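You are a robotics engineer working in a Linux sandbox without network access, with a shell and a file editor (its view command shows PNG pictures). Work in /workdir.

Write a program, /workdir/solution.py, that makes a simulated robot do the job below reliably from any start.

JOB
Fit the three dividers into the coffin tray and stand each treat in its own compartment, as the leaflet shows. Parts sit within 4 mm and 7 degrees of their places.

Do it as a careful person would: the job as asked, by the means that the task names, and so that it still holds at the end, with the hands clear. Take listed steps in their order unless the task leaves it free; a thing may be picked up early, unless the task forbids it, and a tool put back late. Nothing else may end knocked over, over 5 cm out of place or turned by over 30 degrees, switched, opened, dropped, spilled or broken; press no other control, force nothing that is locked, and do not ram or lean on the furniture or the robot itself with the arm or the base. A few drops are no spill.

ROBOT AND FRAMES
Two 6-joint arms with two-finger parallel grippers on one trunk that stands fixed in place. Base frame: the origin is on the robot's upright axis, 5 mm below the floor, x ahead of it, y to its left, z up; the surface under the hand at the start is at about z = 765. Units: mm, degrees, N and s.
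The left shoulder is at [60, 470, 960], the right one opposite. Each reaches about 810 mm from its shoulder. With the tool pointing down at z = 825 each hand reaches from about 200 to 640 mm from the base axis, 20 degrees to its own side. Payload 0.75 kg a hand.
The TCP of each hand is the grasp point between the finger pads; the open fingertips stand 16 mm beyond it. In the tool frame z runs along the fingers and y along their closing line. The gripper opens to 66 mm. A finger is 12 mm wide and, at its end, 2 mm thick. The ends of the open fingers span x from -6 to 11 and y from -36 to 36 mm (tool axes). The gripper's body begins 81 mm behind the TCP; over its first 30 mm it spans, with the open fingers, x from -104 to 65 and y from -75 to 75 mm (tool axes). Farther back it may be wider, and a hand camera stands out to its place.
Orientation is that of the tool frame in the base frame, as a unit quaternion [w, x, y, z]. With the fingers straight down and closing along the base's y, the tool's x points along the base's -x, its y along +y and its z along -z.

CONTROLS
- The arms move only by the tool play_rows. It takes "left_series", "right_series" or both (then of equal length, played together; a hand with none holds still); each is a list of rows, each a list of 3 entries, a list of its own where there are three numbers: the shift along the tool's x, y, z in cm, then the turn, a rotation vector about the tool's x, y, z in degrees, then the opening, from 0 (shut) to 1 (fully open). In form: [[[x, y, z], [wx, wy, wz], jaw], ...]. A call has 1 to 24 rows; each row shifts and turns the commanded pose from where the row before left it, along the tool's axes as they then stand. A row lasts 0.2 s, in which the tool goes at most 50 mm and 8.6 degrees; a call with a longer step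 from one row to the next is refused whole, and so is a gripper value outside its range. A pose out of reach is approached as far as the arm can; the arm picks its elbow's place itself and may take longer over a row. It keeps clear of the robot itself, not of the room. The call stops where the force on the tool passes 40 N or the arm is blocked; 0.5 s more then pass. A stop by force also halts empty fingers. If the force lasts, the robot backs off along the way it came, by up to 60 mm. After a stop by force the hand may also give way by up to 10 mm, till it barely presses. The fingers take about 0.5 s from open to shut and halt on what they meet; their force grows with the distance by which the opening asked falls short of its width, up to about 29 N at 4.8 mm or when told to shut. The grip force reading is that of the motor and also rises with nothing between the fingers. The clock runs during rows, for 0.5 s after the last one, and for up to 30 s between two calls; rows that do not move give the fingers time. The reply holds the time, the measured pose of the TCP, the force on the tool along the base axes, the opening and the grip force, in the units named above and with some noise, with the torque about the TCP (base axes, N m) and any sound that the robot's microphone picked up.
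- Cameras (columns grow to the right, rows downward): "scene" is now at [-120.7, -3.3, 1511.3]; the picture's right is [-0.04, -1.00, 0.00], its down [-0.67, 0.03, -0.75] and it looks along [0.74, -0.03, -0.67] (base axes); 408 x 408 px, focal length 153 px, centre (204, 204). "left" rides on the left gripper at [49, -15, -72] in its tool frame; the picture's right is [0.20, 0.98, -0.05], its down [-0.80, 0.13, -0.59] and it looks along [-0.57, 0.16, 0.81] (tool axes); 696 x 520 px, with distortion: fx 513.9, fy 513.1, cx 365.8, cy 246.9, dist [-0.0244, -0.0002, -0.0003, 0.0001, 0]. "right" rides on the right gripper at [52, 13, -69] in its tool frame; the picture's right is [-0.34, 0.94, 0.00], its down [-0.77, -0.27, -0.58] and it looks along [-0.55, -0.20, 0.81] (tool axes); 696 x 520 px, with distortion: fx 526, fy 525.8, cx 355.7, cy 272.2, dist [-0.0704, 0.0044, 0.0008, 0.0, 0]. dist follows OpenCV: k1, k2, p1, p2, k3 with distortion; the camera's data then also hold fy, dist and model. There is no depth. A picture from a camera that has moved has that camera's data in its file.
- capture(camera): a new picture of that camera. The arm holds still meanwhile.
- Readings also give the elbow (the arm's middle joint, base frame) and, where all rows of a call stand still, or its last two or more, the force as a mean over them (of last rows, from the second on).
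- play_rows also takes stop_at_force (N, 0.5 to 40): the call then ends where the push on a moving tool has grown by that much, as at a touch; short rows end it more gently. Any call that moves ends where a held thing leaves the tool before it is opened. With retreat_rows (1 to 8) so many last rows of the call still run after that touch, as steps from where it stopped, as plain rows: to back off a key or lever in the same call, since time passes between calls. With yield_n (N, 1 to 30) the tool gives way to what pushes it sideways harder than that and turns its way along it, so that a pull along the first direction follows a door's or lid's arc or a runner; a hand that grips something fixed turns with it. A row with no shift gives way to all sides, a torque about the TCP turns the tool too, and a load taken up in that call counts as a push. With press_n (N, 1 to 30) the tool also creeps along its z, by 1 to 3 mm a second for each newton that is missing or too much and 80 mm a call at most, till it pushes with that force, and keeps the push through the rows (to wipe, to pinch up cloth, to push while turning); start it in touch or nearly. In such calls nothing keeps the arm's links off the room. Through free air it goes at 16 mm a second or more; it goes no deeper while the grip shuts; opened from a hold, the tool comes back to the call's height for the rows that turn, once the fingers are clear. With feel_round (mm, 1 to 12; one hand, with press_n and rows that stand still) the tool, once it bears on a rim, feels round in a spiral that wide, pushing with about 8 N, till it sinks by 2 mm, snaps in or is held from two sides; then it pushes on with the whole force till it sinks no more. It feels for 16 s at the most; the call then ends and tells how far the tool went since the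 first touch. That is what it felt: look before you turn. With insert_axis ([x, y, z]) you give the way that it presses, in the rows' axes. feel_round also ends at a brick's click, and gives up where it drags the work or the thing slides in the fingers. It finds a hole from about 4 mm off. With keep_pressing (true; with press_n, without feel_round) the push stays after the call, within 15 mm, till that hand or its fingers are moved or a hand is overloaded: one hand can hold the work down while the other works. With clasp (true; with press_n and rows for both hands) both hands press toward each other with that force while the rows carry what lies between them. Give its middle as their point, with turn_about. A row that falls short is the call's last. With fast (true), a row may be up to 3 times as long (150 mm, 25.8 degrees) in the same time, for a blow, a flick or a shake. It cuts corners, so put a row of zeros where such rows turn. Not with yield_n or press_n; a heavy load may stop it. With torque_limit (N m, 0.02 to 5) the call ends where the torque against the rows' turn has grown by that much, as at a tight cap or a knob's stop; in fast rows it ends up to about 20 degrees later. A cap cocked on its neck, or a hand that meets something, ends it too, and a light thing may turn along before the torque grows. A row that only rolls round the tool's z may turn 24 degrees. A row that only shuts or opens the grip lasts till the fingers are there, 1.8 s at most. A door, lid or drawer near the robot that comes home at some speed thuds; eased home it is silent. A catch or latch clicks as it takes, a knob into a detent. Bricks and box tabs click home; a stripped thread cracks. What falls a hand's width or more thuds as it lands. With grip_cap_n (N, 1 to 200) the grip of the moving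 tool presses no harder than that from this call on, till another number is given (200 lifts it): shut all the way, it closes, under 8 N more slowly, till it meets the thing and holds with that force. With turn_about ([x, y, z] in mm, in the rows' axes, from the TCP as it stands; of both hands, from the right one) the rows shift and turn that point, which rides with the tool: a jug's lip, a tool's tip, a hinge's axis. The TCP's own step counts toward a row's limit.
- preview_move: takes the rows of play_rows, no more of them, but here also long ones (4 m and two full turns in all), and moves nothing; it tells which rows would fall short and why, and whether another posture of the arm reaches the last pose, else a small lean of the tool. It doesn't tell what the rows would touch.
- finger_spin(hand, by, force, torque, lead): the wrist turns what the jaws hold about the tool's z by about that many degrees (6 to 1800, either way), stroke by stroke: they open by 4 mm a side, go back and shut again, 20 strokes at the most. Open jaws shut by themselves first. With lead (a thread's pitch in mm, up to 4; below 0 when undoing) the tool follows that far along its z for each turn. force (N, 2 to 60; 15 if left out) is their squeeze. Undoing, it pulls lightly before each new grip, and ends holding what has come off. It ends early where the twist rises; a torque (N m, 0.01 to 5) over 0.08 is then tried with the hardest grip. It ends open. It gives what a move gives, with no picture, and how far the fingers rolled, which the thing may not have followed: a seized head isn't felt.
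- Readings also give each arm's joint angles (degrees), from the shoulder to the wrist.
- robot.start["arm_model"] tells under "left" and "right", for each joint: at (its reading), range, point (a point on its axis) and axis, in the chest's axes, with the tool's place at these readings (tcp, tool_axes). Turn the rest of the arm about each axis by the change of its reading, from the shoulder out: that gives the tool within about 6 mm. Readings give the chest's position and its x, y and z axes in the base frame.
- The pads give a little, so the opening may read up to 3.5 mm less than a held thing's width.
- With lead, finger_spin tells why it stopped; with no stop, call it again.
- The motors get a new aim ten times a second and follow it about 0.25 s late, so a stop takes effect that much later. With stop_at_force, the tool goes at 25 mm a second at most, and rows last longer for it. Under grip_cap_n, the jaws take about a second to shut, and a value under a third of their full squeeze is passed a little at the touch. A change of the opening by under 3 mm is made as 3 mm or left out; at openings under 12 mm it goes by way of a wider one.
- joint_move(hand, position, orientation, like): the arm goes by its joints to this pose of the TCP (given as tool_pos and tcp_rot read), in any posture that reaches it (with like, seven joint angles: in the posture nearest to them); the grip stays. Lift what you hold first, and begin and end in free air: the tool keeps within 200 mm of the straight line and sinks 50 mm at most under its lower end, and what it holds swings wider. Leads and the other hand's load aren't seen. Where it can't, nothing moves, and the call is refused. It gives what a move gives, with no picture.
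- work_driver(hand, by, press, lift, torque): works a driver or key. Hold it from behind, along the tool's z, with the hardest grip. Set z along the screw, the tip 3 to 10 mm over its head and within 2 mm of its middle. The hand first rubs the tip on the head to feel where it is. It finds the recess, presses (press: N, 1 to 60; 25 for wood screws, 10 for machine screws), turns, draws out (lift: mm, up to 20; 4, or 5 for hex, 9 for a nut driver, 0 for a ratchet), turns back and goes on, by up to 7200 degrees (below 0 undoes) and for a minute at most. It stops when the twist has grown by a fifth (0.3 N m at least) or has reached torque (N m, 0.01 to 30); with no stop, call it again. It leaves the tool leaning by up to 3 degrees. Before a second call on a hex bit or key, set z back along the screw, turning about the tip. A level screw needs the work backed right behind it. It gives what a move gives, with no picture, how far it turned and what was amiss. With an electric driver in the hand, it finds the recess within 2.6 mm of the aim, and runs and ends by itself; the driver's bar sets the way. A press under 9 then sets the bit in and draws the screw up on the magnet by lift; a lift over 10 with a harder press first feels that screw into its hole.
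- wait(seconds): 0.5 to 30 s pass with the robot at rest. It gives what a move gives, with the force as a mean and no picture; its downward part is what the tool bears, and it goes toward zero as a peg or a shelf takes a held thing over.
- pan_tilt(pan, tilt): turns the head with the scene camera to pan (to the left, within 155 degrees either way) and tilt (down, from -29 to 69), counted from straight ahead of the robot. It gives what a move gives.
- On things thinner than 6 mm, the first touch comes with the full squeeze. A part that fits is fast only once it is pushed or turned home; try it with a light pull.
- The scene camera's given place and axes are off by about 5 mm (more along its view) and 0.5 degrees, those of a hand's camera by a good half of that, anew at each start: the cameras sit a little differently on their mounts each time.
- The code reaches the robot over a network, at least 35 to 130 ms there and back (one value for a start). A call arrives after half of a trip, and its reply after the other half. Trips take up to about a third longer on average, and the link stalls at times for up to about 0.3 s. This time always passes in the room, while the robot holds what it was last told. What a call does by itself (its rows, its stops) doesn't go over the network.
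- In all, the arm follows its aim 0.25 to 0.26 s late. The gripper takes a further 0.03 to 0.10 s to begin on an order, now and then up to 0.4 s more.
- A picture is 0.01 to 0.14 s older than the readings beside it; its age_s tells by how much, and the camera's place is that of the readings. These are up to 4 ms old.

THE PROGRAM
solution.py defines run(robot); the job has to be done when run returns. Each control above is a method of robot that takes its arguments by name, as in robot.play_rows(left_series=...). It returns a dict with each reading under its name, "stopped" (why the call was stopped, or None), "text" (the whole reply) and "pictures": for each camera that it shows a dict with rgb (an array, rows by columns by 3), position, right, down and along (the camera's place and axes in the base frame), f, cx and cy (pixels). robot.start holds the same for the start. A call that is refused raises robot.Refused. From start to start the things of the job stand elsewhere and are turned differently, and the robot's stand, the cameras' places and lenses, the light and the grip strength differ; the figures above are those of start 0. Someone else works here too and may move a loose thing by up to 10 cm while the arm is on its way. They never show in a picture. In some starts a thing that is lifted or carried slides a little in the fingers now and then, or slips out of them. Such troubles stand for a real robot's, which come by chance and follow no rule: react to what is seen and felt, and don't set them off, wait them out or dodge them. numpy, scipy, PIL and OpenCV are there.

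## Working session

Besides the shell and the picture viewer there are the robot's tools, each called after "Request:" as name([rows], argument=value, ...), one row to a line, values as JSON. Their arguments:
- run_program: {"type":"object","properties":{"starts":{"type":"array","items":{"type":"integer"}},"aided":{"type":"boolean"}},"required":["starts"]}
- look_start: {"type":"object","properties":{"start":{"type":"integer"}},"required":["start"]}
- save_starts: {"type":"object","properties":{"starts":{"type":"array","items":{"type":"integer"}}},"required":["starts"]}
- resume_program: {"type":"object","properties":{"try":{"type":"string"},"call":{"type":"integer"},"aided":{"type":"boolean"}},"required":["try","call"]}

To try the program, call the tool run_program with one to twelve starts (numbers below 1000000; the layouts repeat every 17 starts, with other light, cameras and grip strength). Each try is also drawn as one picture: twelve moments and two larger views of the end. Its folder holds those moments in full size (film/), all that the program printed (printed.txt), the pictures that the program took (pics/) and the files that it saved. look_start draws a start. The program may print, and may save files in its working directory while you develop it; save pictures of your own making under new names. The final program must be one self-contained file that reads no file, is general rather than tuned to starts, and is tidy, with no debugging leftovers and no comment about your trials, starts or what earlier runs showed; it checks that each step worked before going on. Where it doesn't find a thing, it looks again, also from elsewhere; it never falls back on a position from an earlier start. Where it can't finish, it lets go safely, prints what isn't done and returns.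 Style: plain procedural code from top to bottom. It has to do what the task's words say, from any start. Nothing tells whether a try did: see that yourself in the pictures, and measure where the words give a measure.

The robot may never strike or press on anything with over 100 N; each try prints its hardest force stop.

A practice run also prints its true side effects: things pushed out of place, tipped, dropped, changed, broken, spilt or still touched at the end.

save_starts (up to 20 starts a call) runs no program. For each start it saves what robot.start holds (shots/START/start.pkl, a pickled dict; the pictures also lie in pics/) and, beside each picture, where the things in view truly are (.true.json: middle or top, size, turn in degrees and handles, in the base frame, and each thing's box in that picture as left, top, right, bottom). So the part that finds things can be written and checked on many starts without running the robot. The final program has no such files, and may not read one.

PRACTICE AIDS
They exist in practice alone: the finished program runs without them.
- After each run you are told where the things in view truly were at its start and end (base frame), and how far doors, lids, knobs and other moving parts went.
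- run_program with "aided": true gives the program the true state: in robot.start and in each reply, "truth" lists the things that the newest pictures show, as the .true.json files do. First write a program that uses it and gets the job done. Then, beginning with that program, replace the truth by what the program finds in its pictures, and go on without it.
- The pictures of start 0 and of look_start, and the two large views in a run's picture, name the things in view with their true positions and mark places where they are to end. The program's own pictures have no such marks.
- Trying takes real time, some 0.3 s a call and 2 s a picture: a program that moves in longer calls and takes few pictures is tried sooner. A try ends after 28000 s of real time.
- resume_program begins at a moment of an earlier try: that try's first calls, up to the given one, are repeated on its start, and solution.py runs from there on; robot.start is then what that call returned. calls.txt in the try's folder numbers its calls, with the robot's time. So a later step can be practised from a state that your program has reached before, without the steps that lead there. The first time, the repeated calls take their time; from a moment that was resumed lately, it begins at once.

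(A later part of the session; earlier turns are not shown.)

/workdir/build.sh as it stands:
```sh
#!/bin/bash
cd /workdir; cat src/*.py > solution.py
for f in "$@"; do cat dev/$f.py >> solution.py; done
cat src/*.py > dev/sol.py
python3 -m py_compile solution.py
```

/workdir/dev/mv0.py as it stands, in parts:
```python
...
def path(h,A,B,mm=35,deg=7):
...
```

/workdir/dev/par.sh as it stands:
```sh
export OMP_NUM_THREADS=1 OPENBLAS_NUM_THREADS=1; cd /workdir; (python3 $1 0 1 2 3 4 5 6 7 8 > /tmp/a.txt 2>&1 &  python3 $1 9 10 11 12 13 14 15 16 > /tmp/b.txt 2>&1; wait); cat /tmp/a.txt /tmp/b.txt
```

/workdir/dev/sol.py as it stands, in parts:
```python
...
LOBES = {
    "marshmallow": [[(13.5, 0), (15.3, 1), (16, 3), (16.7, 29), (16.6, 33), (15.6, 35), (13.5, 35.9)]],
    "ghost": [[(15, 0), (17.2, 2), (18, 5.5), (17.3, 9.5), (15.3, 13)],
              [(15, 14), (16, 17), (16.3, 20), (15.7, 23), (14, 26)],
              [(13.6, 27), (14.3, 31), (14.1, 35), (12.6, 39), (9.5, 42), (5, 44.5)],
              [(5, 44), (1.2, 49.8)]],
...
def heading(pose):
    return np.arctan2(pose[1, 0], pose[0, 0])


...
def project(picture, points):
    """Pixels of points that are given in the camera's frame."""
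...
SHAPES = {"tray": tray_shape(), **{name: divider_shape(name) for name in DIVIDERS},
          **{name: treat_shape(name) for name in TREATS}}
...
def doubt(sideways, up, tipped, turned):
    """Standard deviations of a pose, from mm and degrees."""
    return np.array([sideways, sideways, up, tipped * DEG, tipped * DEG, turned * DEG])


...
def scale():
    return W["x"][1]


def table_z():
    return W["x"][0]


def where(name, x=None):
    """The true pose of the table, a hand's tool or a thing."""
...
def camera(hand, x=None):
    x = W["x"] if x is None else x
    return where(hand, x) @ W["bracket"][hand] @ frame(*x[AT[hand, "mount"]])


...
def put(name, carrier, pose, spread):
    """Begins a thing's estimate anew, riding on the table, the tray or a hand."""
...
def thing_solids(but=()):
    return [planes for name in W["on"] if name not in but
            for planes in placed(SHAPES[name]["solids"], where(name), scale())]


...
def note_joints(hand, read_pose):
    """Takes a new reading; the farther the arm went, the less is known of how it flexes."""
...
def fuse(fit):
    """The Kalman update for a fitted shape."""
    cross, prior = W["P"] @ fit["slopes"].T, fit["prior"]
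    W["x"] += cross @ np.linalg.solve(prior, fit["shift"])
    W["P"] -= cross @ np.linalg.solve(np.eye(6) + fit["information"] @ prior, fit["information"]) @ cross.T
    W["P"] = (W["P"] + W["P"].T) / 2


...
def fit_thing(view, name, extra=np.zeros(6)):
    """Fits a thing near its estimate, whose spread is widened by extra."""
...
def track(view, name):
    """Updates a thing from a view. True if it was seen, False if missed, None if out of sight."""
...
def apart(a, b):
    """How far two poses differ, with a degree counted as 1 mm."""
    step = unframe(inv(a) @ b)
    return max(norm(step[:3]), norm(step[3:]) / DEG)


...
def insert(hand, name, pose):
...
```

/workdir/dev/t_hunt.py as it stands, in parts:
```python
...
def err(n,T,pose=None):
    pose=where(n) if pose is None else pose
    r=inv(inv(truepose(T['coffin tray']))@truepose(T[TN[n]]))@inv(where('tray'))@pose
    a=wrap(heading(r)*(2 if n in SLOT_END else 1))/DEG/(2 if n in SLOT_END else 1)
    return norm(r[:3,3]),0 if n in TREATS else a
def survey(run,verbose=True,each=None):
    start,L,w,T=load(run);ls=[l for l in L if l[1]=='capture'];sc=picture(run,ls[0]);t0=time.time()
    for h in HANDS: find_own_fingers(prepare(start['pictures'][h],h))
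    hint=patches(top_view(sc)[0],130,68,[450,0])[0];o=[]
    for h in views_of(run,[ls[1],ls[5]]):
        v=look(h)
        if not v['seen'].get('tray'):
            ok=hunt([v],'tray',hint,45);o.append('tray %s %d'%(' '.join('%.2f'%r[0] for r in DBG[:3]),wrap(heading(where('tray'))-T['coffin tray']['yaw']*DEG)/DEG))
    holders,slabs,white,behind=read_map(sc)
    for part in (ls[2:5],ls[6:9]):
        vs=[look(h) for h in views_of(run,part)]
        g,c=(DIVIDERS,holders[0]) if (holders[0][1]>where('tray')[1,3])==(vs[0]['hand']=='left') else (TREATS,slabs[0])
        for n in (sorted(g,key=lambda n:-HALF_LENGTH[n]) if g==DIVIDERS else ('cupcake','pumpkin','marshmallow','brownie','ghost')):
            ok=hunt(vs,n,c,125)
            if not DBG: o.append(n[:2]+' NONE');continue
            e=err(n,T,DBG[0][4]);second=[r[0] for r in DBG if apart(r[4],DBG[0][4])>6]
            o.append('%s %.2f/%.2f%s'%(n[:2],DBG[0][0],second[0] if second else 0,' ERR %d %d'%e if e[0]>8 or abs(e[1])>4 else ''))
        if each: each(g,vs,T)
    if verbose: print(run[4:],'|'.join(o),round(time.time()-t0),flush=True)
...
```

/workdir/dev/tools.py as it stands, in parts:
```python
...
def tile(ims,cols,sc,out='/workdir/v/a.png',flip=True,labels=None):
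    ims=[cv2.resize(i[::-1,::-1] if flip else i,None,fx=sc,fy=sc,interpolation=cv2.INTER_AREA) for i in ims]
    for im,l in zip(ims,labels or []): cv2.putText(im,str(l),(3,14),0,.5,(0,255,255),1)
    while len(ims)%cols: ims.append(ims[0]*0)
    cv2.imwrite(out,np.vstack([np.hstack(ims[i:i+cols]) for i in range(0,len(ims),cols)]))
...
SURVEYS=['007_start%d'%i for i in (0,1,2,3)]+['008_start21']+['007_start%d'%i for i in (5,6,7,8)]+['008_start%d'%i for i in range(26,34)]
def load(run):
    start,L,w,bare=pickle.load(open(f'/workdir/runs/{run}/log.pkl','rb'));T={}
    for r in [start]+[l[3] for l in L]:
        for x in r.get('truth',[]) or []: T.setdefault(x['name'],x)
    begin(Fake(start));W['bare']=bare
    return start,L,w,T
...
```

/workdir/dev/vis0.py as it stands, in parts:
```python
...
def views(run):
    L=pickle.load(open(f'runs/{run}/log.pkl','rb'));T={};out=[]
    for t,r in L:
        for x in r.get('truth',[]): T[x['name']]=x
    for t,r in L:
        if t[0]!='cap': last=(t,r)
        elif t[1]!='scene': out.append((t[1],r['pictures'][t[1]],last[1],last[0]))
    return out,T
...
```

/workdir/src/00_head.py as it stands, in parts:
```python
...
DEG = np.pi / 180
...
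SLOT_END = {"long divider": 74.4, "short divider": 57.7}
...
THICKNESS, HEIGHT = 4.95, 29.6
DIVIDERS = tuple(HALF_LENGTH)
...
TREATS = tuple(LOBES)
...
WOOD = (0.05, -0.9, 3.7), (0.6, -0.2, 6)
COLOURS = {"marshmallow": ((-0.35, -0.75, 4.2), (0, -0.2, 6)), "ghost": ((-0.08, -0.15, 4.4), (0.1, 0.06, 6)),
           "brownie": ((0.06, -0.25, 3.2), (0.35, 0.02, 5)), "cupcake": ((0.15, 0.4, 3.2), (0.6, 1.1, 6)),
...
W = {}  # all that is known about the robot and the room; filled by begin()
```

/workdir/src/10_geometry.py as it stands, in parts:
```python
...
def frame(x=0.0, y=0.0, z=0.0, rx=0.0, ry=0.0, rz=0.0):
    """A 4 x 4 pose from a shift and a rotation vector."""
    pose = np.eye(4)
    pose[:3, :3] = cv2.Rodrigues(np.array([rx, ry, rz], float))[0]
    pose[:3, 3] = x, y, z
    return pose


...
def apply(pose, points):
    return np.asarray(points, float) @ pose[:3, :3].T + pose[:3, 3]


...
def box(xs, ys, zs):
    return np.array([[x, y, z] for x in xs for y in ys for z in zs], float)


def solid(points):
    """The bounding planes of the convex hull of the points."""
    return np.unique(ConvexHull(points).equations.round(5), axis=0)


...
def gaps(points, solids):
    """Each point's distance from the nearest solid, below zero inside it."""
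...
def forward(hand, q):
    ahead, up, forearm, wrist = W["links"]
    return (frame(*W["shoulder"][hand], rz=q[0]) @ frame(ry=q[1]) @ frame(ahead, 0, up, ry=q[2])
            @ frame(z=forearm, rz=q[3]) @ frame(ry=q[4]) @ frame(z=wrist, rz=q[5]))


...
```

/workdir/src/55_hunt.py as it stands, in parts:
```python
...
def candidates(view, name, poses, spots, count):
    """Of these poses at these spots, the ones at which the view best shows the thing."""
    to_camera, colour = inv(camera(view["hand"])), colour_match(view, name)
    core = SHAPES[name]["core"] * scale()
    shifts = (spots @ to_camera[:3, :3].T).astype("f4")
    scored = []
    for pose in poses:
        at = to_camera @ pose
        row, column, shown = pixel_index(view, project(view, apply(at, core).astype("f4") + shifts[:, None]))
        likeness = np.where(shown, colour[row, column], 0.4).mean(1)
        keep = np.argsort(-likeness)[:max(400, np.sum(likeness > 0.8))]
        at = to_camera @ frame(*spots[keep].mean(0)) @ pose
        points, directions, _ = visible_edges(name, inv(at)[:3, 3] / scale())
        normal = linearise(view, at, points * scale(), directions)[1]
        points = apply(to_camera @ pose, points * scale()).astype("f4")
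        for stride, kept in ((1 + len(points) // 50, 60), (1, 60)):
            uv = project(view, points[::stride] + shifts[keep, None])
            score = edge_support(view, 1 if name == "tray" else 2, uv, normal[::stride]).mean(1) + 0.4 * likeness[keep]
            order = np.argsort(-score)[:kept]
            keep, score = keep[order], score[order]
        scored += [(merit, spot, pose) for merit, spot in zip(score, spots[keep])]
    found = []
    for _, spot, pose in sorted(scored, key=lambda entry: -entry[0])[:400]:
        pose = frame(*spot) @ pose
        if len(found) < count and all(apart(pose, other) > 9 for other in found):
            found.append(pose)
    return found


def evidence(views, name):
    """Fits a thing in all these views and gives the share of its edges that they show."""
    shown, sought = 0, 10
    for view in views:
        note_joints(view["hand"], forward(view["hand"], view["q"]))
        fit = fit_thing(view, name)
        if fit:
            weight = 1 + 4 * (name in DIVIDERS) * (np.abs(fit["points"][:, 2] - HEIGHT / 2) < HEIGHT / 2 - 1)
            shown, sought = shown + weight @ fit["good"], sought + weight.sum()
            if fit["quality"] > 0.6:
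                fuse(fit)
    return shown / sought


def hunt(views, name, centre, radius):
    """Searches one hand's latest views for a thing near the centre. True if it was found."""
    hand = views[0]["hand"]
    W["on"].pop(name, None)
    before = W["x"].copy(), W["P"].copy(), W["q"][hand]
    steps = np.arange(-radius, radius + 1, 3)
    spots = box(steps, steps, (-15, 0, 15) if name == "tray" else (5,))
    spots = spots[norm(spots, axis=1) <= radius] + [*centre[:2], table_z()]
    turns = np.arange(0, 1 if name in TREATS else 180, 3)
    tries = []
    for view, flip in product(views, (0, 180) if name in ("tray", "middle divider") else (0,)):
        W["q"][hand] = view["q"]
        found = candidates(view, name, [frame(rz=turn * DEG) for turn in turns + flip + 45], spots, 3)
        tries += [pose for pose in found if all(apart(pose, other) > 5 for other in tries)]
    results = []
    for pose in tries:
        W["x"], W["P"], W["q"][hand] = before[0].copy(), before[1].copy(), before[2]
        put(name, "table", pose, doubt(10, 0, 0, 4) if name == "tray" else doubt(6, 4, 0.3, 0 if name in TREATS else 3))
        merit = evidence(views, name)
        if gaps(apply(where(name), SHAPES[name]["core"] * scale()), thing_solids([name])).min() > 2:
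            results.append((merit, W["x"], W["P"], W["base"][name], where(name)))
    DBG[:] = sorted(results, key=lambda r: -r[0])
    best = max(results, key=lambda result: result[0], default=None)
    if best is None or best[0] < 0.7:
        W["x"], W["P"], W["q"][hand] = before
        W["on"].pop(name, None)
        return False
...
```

View /workdir/v/a.png

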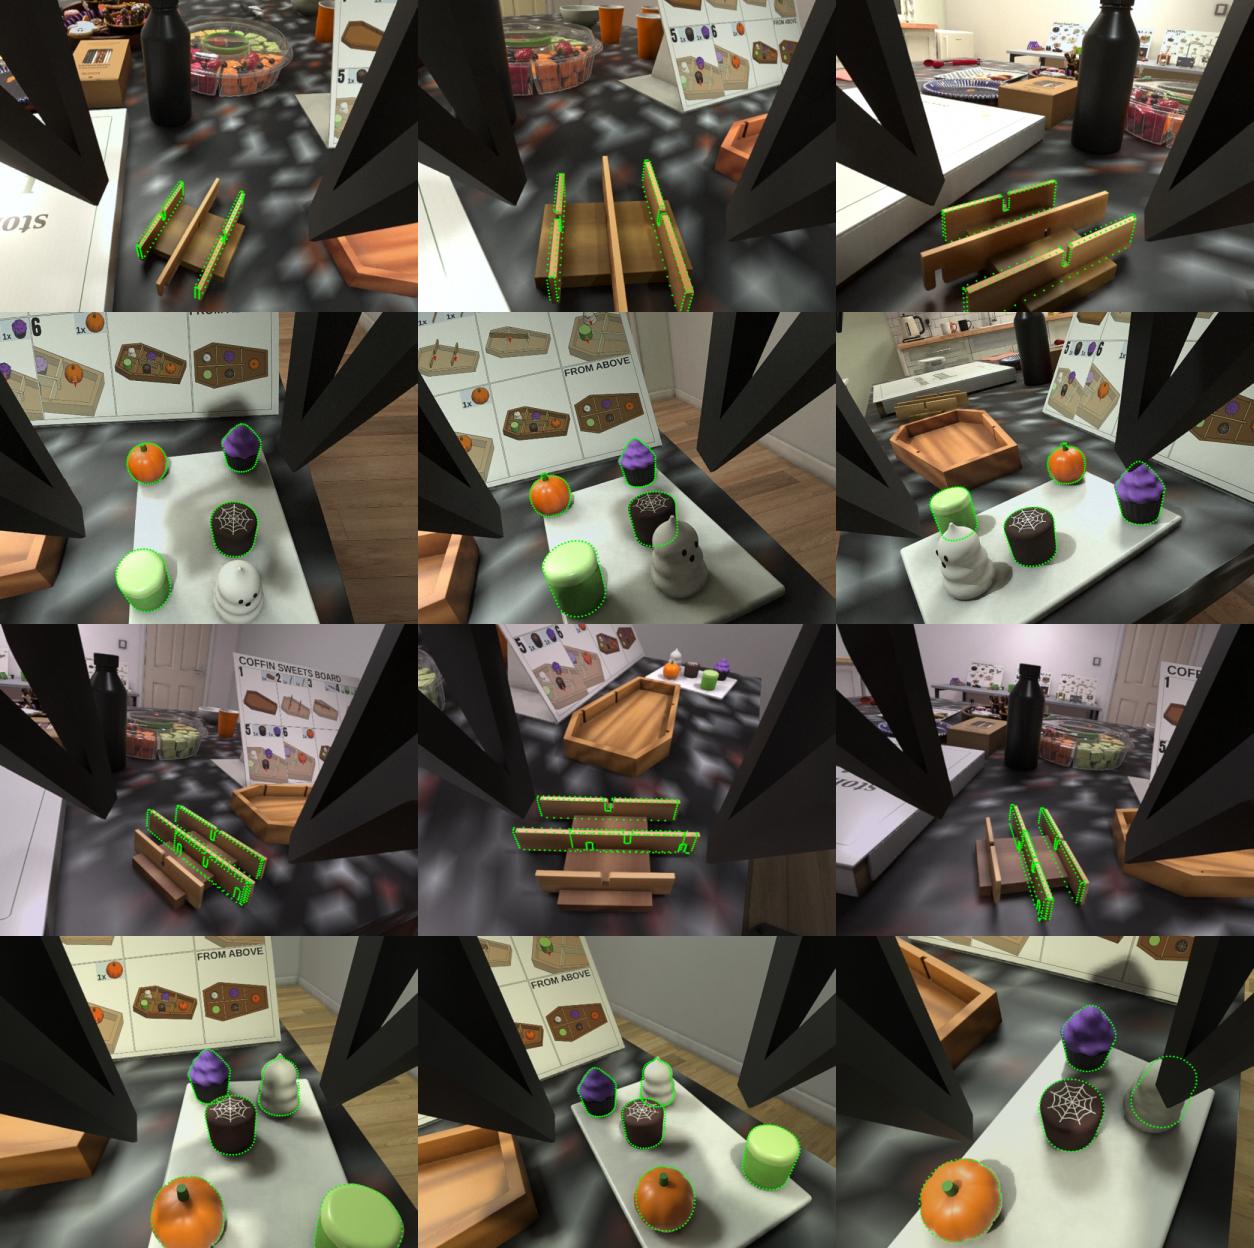

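```bash
cd /workdir && cat > /tmp/d3.py <<'E'
import sys;sys.path.insert(0,'/workdir/dev')
from t_hunt import *
of=sol.fit_thing;oe=sol.evidence;log=[]
T=load(SURVEYS[int(sys.argv[1])])[3]
def ft(v,n,*a):
    f=of(v,n,*a);log.append('%.2f/%d'%(f['quality'],len(f['good'])) if f else '-');return f
def ev(vs,n):
    if not n.startswith(tuple(sys.argv[2:])): return oe(vs,n)
    log.clear();e0=err(n,T);r=oe(vs,n);print(n[:3],'%d %d'%e0,'->','%d %d'%err(n,T),round(r,2),*log);return r
sol.fit_thing=ft;sol.evidence=ev
survey(SURVEYS[int(sys.argv[1])])
E
python3 /tmp/d3.py 0 mi gh; python3 /tmp/d3.py 3 mi;python3 /tmp/d3.py 6 mi
```

```text
mid 44 2 -> 43 0 0.53 0.65/250 0.64/234 0.73/183
mid 17 0 -> 6 1 0.64 0.79/250 0.79/179 0.63/250
mid 43 2 -> 44 0 0.54 0.69/250 0.61/234 0.70/182
mid 44 -177 -> 51 -179 0.54 0.57/250 0.64/238 0.55/180
mid 43 -177 -> 48 -179 0.47 0.66/250 0.65/238 0.48/191
mid 16 179 -> 8 -179 0.62 0.72/250 0.70/207 0.66/250
mid 33 0 -> 11 0 0.59 0.80/250 0.68/191 0.60/250
mid 43 0 -> 24 0 0.58 0.68/250 0.73/233 0.52/250
mid 25 0 -> 7 0 0.62 0.80/250 0.71/188 0.64/250
mid 33 179 -> 24 -179 0.57 0.69/250 0.70/230 0.48/250
mid 43 179 -> 23 -179 0.6 0.70/250 0.76/245 0.56/250
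mid 25 179 -> 22 -179 0.55 0.66/250 0.73/220 0.44/250
mid 24 2 -> 20 0 0.59 0.78/250 0.54/175 0.60/250
mid 27 0 -> 21 0 0.55 0.78/250 0.55/175 0.44/250
mid 35 0 -> 47 0 0.48 0.68/250 0.61/234 0.53/180
mid 24 -177 -> 15 -179 0.64 0.71/250 0.74/204 0.54/250
mid 35 179 -> 48 -178 0.51 0.61/250 0.65/238 0.54/195
mid 27 179 -> 8 -178 0.62 0.70/250 0.73/208 0.66/250
gho 64 0 -> 60 0 0.6 0.95/66 0.50/78 0.49/90
gho 21 0 -> 30 0 0.49 0.75/109 0.65/119 0.14/121
gho 84 0 -> 84 0 0.46 0.44/57 0.46/61 0.53/75
gho 31 0 -> 32 0 0.44 0.76/109 0.45/119 0.17/121
gho 25 0 -> 30 0 0.5 0.77/109 0.64/119 0.15/121
gho 75 0 -> 65 0 0.41 0.65/62 0.56/73 0.16/87
gho 61 0 -> 60 0 0.62 0.90/73 0.50/78 0.56/84
gho 35 0 -> 31 0 0.43 0.75/109 0.45/119 0.17/121
gho 23 0 -> 30 0 0.41 0.76/109 0.41/120 0.14/121
start0 tray 0.95 0.95 0.95 -2|mi 0.64/0.64 ERR 19 -179|lo 0.89/0.61|sh 0.82/0.62|cu 0.88/0.72|pu 0.90/0.00|ma 0.88/0.51|br 0.85/0.00|gh 0.50/0.00 ERR 30 0 12
mid 7 0 -> 1 0 0.74 0.64/250 0.83/250 0.83/250
mid 20 0 -> 30 0 0.55 0.76/250 0.67/250 0.49/250
mid 6 0 -> 1 0 0.76 0.64/250 0.83/250 0.83/250
mid 1 179 -> 2 179 0.65 0.60/250 0.53/250 0.76/250
mid 20 179 -> 24 -179 0.65 0.75/250 0.81/250 0.52/250
mid 10 179 -> 1 -179 0.7 0.61/251 0.84/250 0.76/250
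mid 3 0 -> 1 0 0.75 0.64/250 0.83/250 0.83/250
mid 13 0 -> 1 0 0.74 0.63/250 0.83/250 0.83/250
mid 13 179 -> 6 -179 0.63 0.60/250 0.81/250 0.63/250
mid 8 179 -> 1 -179 0.7 0.61/250 0.83/250 0.75/250
mid 15 -3 -> 1 0 0.74 0.63/251 0.83/250 0.83/250
start3 tray 0.91 0.91 0.91 2|mi 0.76/0.70|lo 0.77/0.00|sh 0.85/0.00|cu 0.88/0.00|pu 0.89/0.00|ma 0.96/0.00|br 0.91/0.00|gh 0.84/0.83 10
mid 24 -1 -> 2 0 0.88 0.90/250 0.94/250 0.78/228
mid 32 -1 -> 2 0 0.88 0.90/250 0.95/250 0.79/228
mid 71 -1 -> 79 0 0.43 0.61/245 0.52/250 0.34/250
mid 71 178 -> 82 179 0.5 0.69/245 0.60/250 0.37/249
mid 47 178 -> 33 179 0.67 0.59/250 0.82/182 0.80/251
mid 59 178 -> 69 178 0.55 0.68/250 0.78/183 0.36/153
mid 26 1 -> 2 0 0.88 0.91/250 0.94/250 0.78/228
mid 78 -4 -> 81 0 0.48 0.60/245 0.66/250 0.34/249
mid 33 -4 -> 3 0 0.88 0.91/250 0.95/250 0.78/228
mid 78 175 -> 81 179 0.48 0.69/245 0.55/250 0.38/246
mid 87 178 -> 82 179 0.47 0.69/245 0.56/250 0.36/247
mid 30 175 -> 24 178 0.55 0.62/250 0.61/250 0.41/240
mid 34 -1 -> 3 0 0.89 0.90/250 0.94/250 0.82/232
mid 24 -1 -> 2 0 0.88 0.90/250 0.94/250 0.78/228
mid 43 -1 -> 3 0 0.88 0.90/250 0.95/250 0.80/228
mid 34 178 -> 18 179 0.69 0.61/250 0.65/238 0.92/251
mid 43 178 -> 57 179 0.64 0.58/250 0.64/192 0.73/251
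mid 24 178 -> 1 179 0.72 0.79/250 0.87/250 0.59/233
start6 tray 0.95 0.95 0.95 2|mi 0.89/0.88|lo 0.93/0.61|sh 0.92/0.67|cu 0.76/0.58|pu 0.87/0.00|ma 0.95/0.59|br 0.95/0.00|gh 0.78/0.57 ERR 9 0 13
```

```bash
cd /workdir && python3 - <<'E'
s=open('/workdir/src/55_hunt.py').read()
a=s.index('def evidence')
s=s[:a]+'''def evidence(views, name):
    """Fits a thing in all these views and gives the share of its edges that they show.

    Ends and notches count most, for they tell the dividers apart.
    """
    shown, sought = 0, 30
    for view in views:
        note_joints(view["hand"], forward(view["hand"], view["q"]))
        fit = fit_thing(view, name)
        if fit is None:
            continue
        weight, z = np.ones(len(fit["good"])), fit["points"][:, 2]
        if name in DIVIDERS:
            weight = np.where(z > HEIGHT - 1, 0.6, 3 * (z > (12 if name in SLOT_END else 1)))
        shown, sought = shown + weight @ fit["good"], sought + weight.sum()
        if fit["quality"] > 0.6:
            fuse(fit)
    return shown / sought


def hunt(views, name, centre, radius):
    """Searches one hand's latest views for a thing near the centre. True if it was found."""
    hand = views[0]["hand"]
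    W["on"].pop(name, None)
    before = W["x"].copy(), W["P"].copy(), W["q"][hand]
    origin = frame(*centre[:2], table_z())
    if name in TREATS:
        poses = [origin @ frame(*spot) for spot in disc(radius + 20, 30, (6,))]
        spots, spread = disc(22, 2.5, (0,)), doubt(5, 3, 0.3, 0)
    else:
        poses = [origin @ frame(rz=turn * DEG) for turn in range(45, 225, 3)]
        spots, spread = disc(radius, 3, (5,)), doubt(6, 3, 0.3, 3)
    if name == "tray":
        spots, spread = disc(radius, 4, (-15, 0, 15)), doubt(12, 0, 0, 4)
    tries, results = [], []
    for first, flip in product(range(len(views)), (0, np.pi) if name in ("tray", "middle divider") else (0,)):
        W["q"][hand] = views[first]["q"]
        found = candidates(views[first], name, [pose @ frame(rz=flip) for pose in poses], spots, 3)
        tries += [(first, pose) for pose in found]
    for first, pose in tries:
        W["x"], W["P"], W["q"][hand] = before[0].copy(), before[1].copy(), before[2]
        pose[2, 3] = table_z() if name == "tray" else pose[2, 3]
        put(name, "table", pose, spread)
        merit = evidence(views[first:] + views[:first], name)
        note_joints(hand, forward(hand, before[2]))
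        if gaps(apply(where(name), SHAPES[name]["core"] * scale()), thing_solids([name])).min() > 5:
            results.append((merit, W["x"], W["P"], W["base"][name], where(name)))
    DBG[:] = sorted(results, key=lambda r: -r[0])
    best = max(results, key=lambda result: result[0], default=None)
    if best is None or best[0] < 0.6:
        W["x"], W["P"], W["q"][hand] = before
        W["on"].pop(name, None)
        return False
    W["x"], W["P"], W["base"][name] = best[1:4]
    return True
DBG=[]
'''
open('/workdir/src/55_hunt.py','w').write(s)
s=open('/workdir/src/10_geometry.py').read()
s=s.replace('''def solid(points):''','''def disc(radius, step, zs):
    """A grid of points within the radius of the z axis."""
    steps = np.arange(-(radius // step), radius // step + 1) * step
    points = box(steps, steps, zs)
    return points[norm(points[:, :2], axis=1) <= radius]


def solid(points):''')
open('/workdir/src/10_geometry.py','w').write(s)
s=open('/workdir/src/00_head.py').read()
s=s.replace("(-0.08, -0.15, 4.4)","(-0.08, -0.18, 4.0)")
open('/workdir/src/00_head.py','w').write(s)
E
./build.sh; sed -i 's/sorted(g,key=lambda n:-HALF_LENGTH\[n\])/g/; s/>6\]/>12]/' dev/t_hunt.py; bash dev/par.sh dev/t_hunt.py | sed 's/tray[^|]*|//'
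```

```text
start0 lo 0.88/0.58|sh 0.78/0.52|mi 0.77/0.67|cu 0.86/0.73|pu 0.84/0.59|ma 0.84/0.68|br 0.80/0.50|gh 0.78/0.00 14
start1 cu 0.80/0.74|pu 0.81/0.00|ma 0.90/0.73|br 0.88/0.53|gh 0.81/0.00|lo 0.90/0.66|sh 0.88/0.63|mi 0.91/0.68 14
start2 cu 0.75/0.72|pu 0.89/0.00|ma 0.88/0.54|br 0.84/0.49|gh 0.74/0.00|lo 0.93/0.64|sh 0.85/0.57|mi 0.87/0.59 15
start3 lo 0.75/0.65|sh 0.87/0.61|mi 0.73/0.69|cu 0.83/0.00|pu 0.86/0.62|ma 0.91/0.63|br 0.85/0.56|gh 0.80/0.00 15
start21 lo 0.89/0.60|sh 0.85/0.57|mi 0.87/0.59|cu 0.79/0.72|pu 0.84/0.00|ma 0.87/0.67|br 0.83/0.51|gh 0.80/0.00 15
start5 cu 0.81/0.61|pu 0.81/0.00|ma 0.90/0.49|br 0.81/0.00|gh 0.73/0.42|lo 0.86/0.77|sh 0.88/0.75|mi 0.92/0.82 15
start6 lo 0.89/0.68|sh 0.91/0.69|mi 0.88/0.74|cu 0.76/0.74 ERR 92 0|pu 0.87/0.00|ma 0.90/0.58|br 0.47/0.46 ERR 91 0|gh 0.76/0.00 14
start7 lo 0.87/0.77|sh 0.89/0.00|mi 0.93/0.82|cu 0.75/0.74 ERR 159 0|pu 0.83/0.00|ma 0.82/0.51|br 0.46/0.00 ERR 42 0|gh 0.77/0.00 14
start8 lo 0.94/0.64|sh 0.93/0.67|mi 0.86/0.66|cu 0.75/0.74 ERR 104 0|pu 0.84/0.00|ma 0.87/0.53|br 0.52/0.50 ERR 88 0|gh 0.82/0.77 15
start26 lo 0.93/0.63|sh 0.89/0.54|mi 0.87/0.76|cu 0.80/0.70|pu 0.85/0.56|ma 0.87/0.66|br 0.89/0.52|gh 0.75/0.00 15
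start27 lo 0.90/0.70|sh 0.88/0.62|mi 0.87/0.68|cu 0.85/0.00|pu 0.80/0.59|ma 0.90/0.72|br 0.85/0.48|gh 0.75/0.00 14
start28 cu 0.81/0.00|pu 0.77/0.62|ma 0.87/0.68|br 0.77/0.53|gh 0.78/0.00|lo 0.89/0.63|sh 0.96/0.65|mi 0.91/0.65 14
start29 lo 0.88/0.67|sh 0.93/0.63|mi 0.84/0.66|cu 0.85/0.76|pu 0.83/0.57|ma 0.84/0.64|br 0.84/0.52|gh 0.75/0.00 15
start30 lo 0.86/0.60|sh 0.94/0.00|mi 0.91/0.67|cu 0.84/0.74|pu 0.79/0.59|ma 0.85/0.68|br 0.81/0.36|gh 0.68/0.33 16
start31 lo 0.81/0.58|sh 0.89/0.52|mi 0.83/0.55|cu 0.86/0.76|pu 0.86/0.64|ma 0.86/0.68|br 0.83/0.41|gh 0.79/0.44 15
start32 lo 0.85/0.56|sh 0.77/0.52|mi 0.82/0.62|cu 0.82/0.73|pu 0.87/0.58|ma 0.90/0.62|br 0.75/0.49|gh 0.79/0.00 15
start33 lo 0.90/0.68|sh 0.92/0.00|mi 0.84/0.66|cu 0.85/0.00|pu 0.84/0.58|ma 0.85/0.65|br 0.79/0.47|gh 0.79/0.44 14
```

```bash
cd /workdir && python3 - <<'E'
s=open('/workdir/src/55_hunt.py').read()
s=s.replace('''        keep = np.argsort(-likeness)[:max(400, np.sum(likeness > 0.8))]
''','''        keep = np.flatnonzero(likeness > max(0.45, 0.7 * likeness.max()))
        if len(keep) == 0:
            continue
''')
s=s.replace('''        for stride, kept in ((1 + len(points) // 50, 60), (1, 60)):''','''        for stride in (1 + len(points) // 50, 1):''').replace("[:kept]","[:60]")
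open('/workdir/src/55_hunt.py','w').write(s)
E
./build.sh; cat > /tmp/g1.py <<'E'
import sys;sys.path.insert(0,'/workdir/dev')
from t_hunt import *
prof=np.array([p for l in LOBES['ghost'] for p in l])
def each(g,vs,T):
    if g!=TREATS: return
    out=[]
    for v in vs:
        note_joints(v['hand'],forward(v['hand'],v['q']))
        if not track(v,'ghost'): continue
        yaw=T['meringue ghost']['yaw']*DEG-T['coffin tray']['yaw']*DEG+heading(where('tray'))
        at=inv(camera(v['hand']))@where('ghost')@frame(rz=yaw-heading(where('ghost')))
        Z,A=np.meshgrid(np.arange(42,14,-.25),np.arange(-180,0,1.)*DEG,indexing='ij');R=np.interp(Z,prof[:,1],prof[:,0])
        P=np.stack([R*np.cos(A),R*np.sin(A),Z],-1)*scale();eye=inv(at)[:3,3]-P;eye/=norm(eye,axis=2)[...,None]
        face=eye[...,0]*np.cos(A)+eye[...,1]*np.sin(A)
        im=cv2.remap(v['rgb'],project(v,apply(at,P)).astype('f4'),None,cv2.INTER_LINEAR)
        out.append((im,face))
    pickle.dump(out,open('/tmp/gh_%s.pkl'%cur,'wb'))
for cur in sys.argv[1:]: survey(SURVEYS[int(cur)],True,each)
E
bash dev/par.sh /tmp/g1.py | grep -c . ; grep -h "ERR\|NONE" /tmp/a.txt /tmp/b.txt; tail -2 /tmp/b.txt; cat > /tmp/g2.py <<'E'
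import sys;sys.path.insert(0,'/workdir/dev')
from tools import *
ims=[];lab=[];S=0;N=0
for i in range(17):
    for im,f in pickle.load(open('/tmp/gh_%d.pkl'%i,'rb')):
        if f[44,90]>0.1:
            ims.append((im*(f>0)[...,None]).astype('u1'));lab.append(i);g=im.mean(2);g/=np.median(g[f>.2]);S=S+g*(f>.3);N=N+(f>.3)
m=S/np.maximum(N,1);ims.append(np.dstack([(m*180).clip(0,255).astype('u1')]*3))
for r,c in ((slice(20,60),slice(50,90)),(slice(20,60),slice(90,130)),(slice(60,90),slice(70,110))):
    w=np.clip(.75-m[r,c],0,1);R,C=np.mgrid[r,c];print(42-.25*(w*R).sum()/w.sum(),(w*C).sum()/w.sum()-90,m[r,c].min())
tile(ims,8,1,flip=False,labels=lab)
E
python3 /tmp/g2.py
```

```text
17
start32 tray 0.91 0.91 0.91 0|lo 0.85/0.56|sh 0.77/0.52|mi 0.82/0.62|cu 0.83/0.00|pu 0.88/0.00|ma 0.90/0.00|br 0.76/0.49|gh 0.79/0.00 16
start33 tray 0.87 0.87 0.87 0|lo 0.90/0.68|sh 0.92/0.00|mi 0.84/0.66|cu 0.85/0.00|pu 0.85/0.00|ma 0.85/0.00|br 0.74/0.47|gh 0.79/0.43 15
32.45687832537445 -15.349282085144552 0.24012804648581335
32.135126834613686 14.624645516523941 0.21384997653175136
26.39429341975025 0.08960076911115777 0.2008503257090563
```

View /workdir/v/a.png

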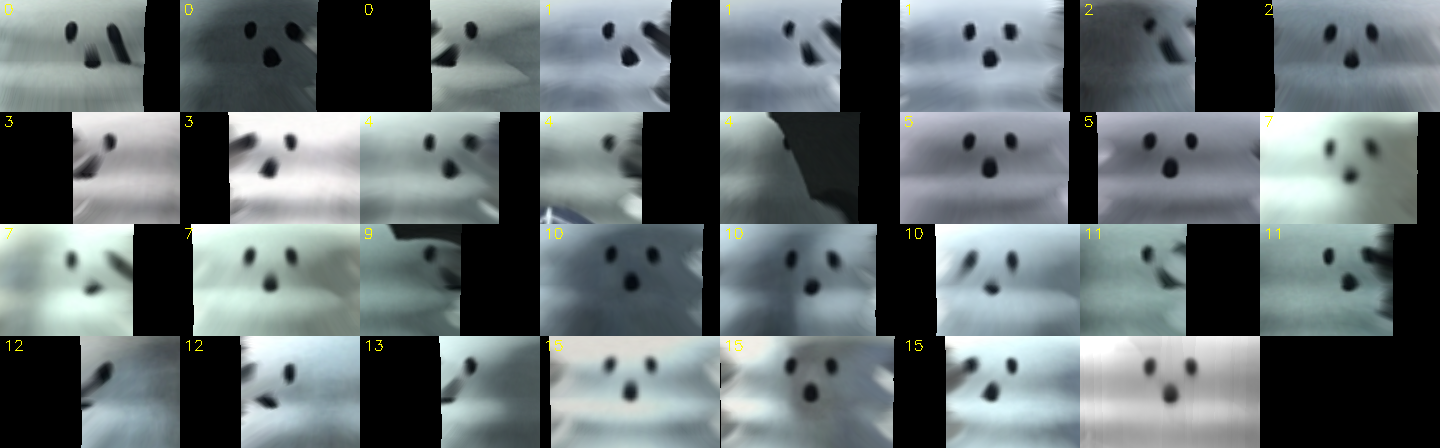

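```bash
cd /workdir
ls runs/011_start2; tail -5 runs/011_start2/printed.txt; tail -3 runs/011_start2/calls.txt; grep -ril "out of place\|side effect" runs --include=*.txt | head
```

```text
calls.txt
film
film.png
log.pkl
pics
printed.txt
solution.py
#394 lon 2 [3.1] [-9.2 -7.7] [1.5 1.6]
#402 lon 0 [-0.1] [1.3 1.3] [1.  0.9]
#403 FAILED long divider
VERDICT FAIL lon 535.4/3/26 sho 216.6/12/0 mid 254.3/102/0 mar 290.0/0/0 gho 321.8/56/0 bro 389.0/0/0 cup 314.9/0/0 pum 524.5/0/0
cpu 30 calls 407
405 350.8 s play_rows
406 351.8 s play_rows
407 351.9 s capture
```

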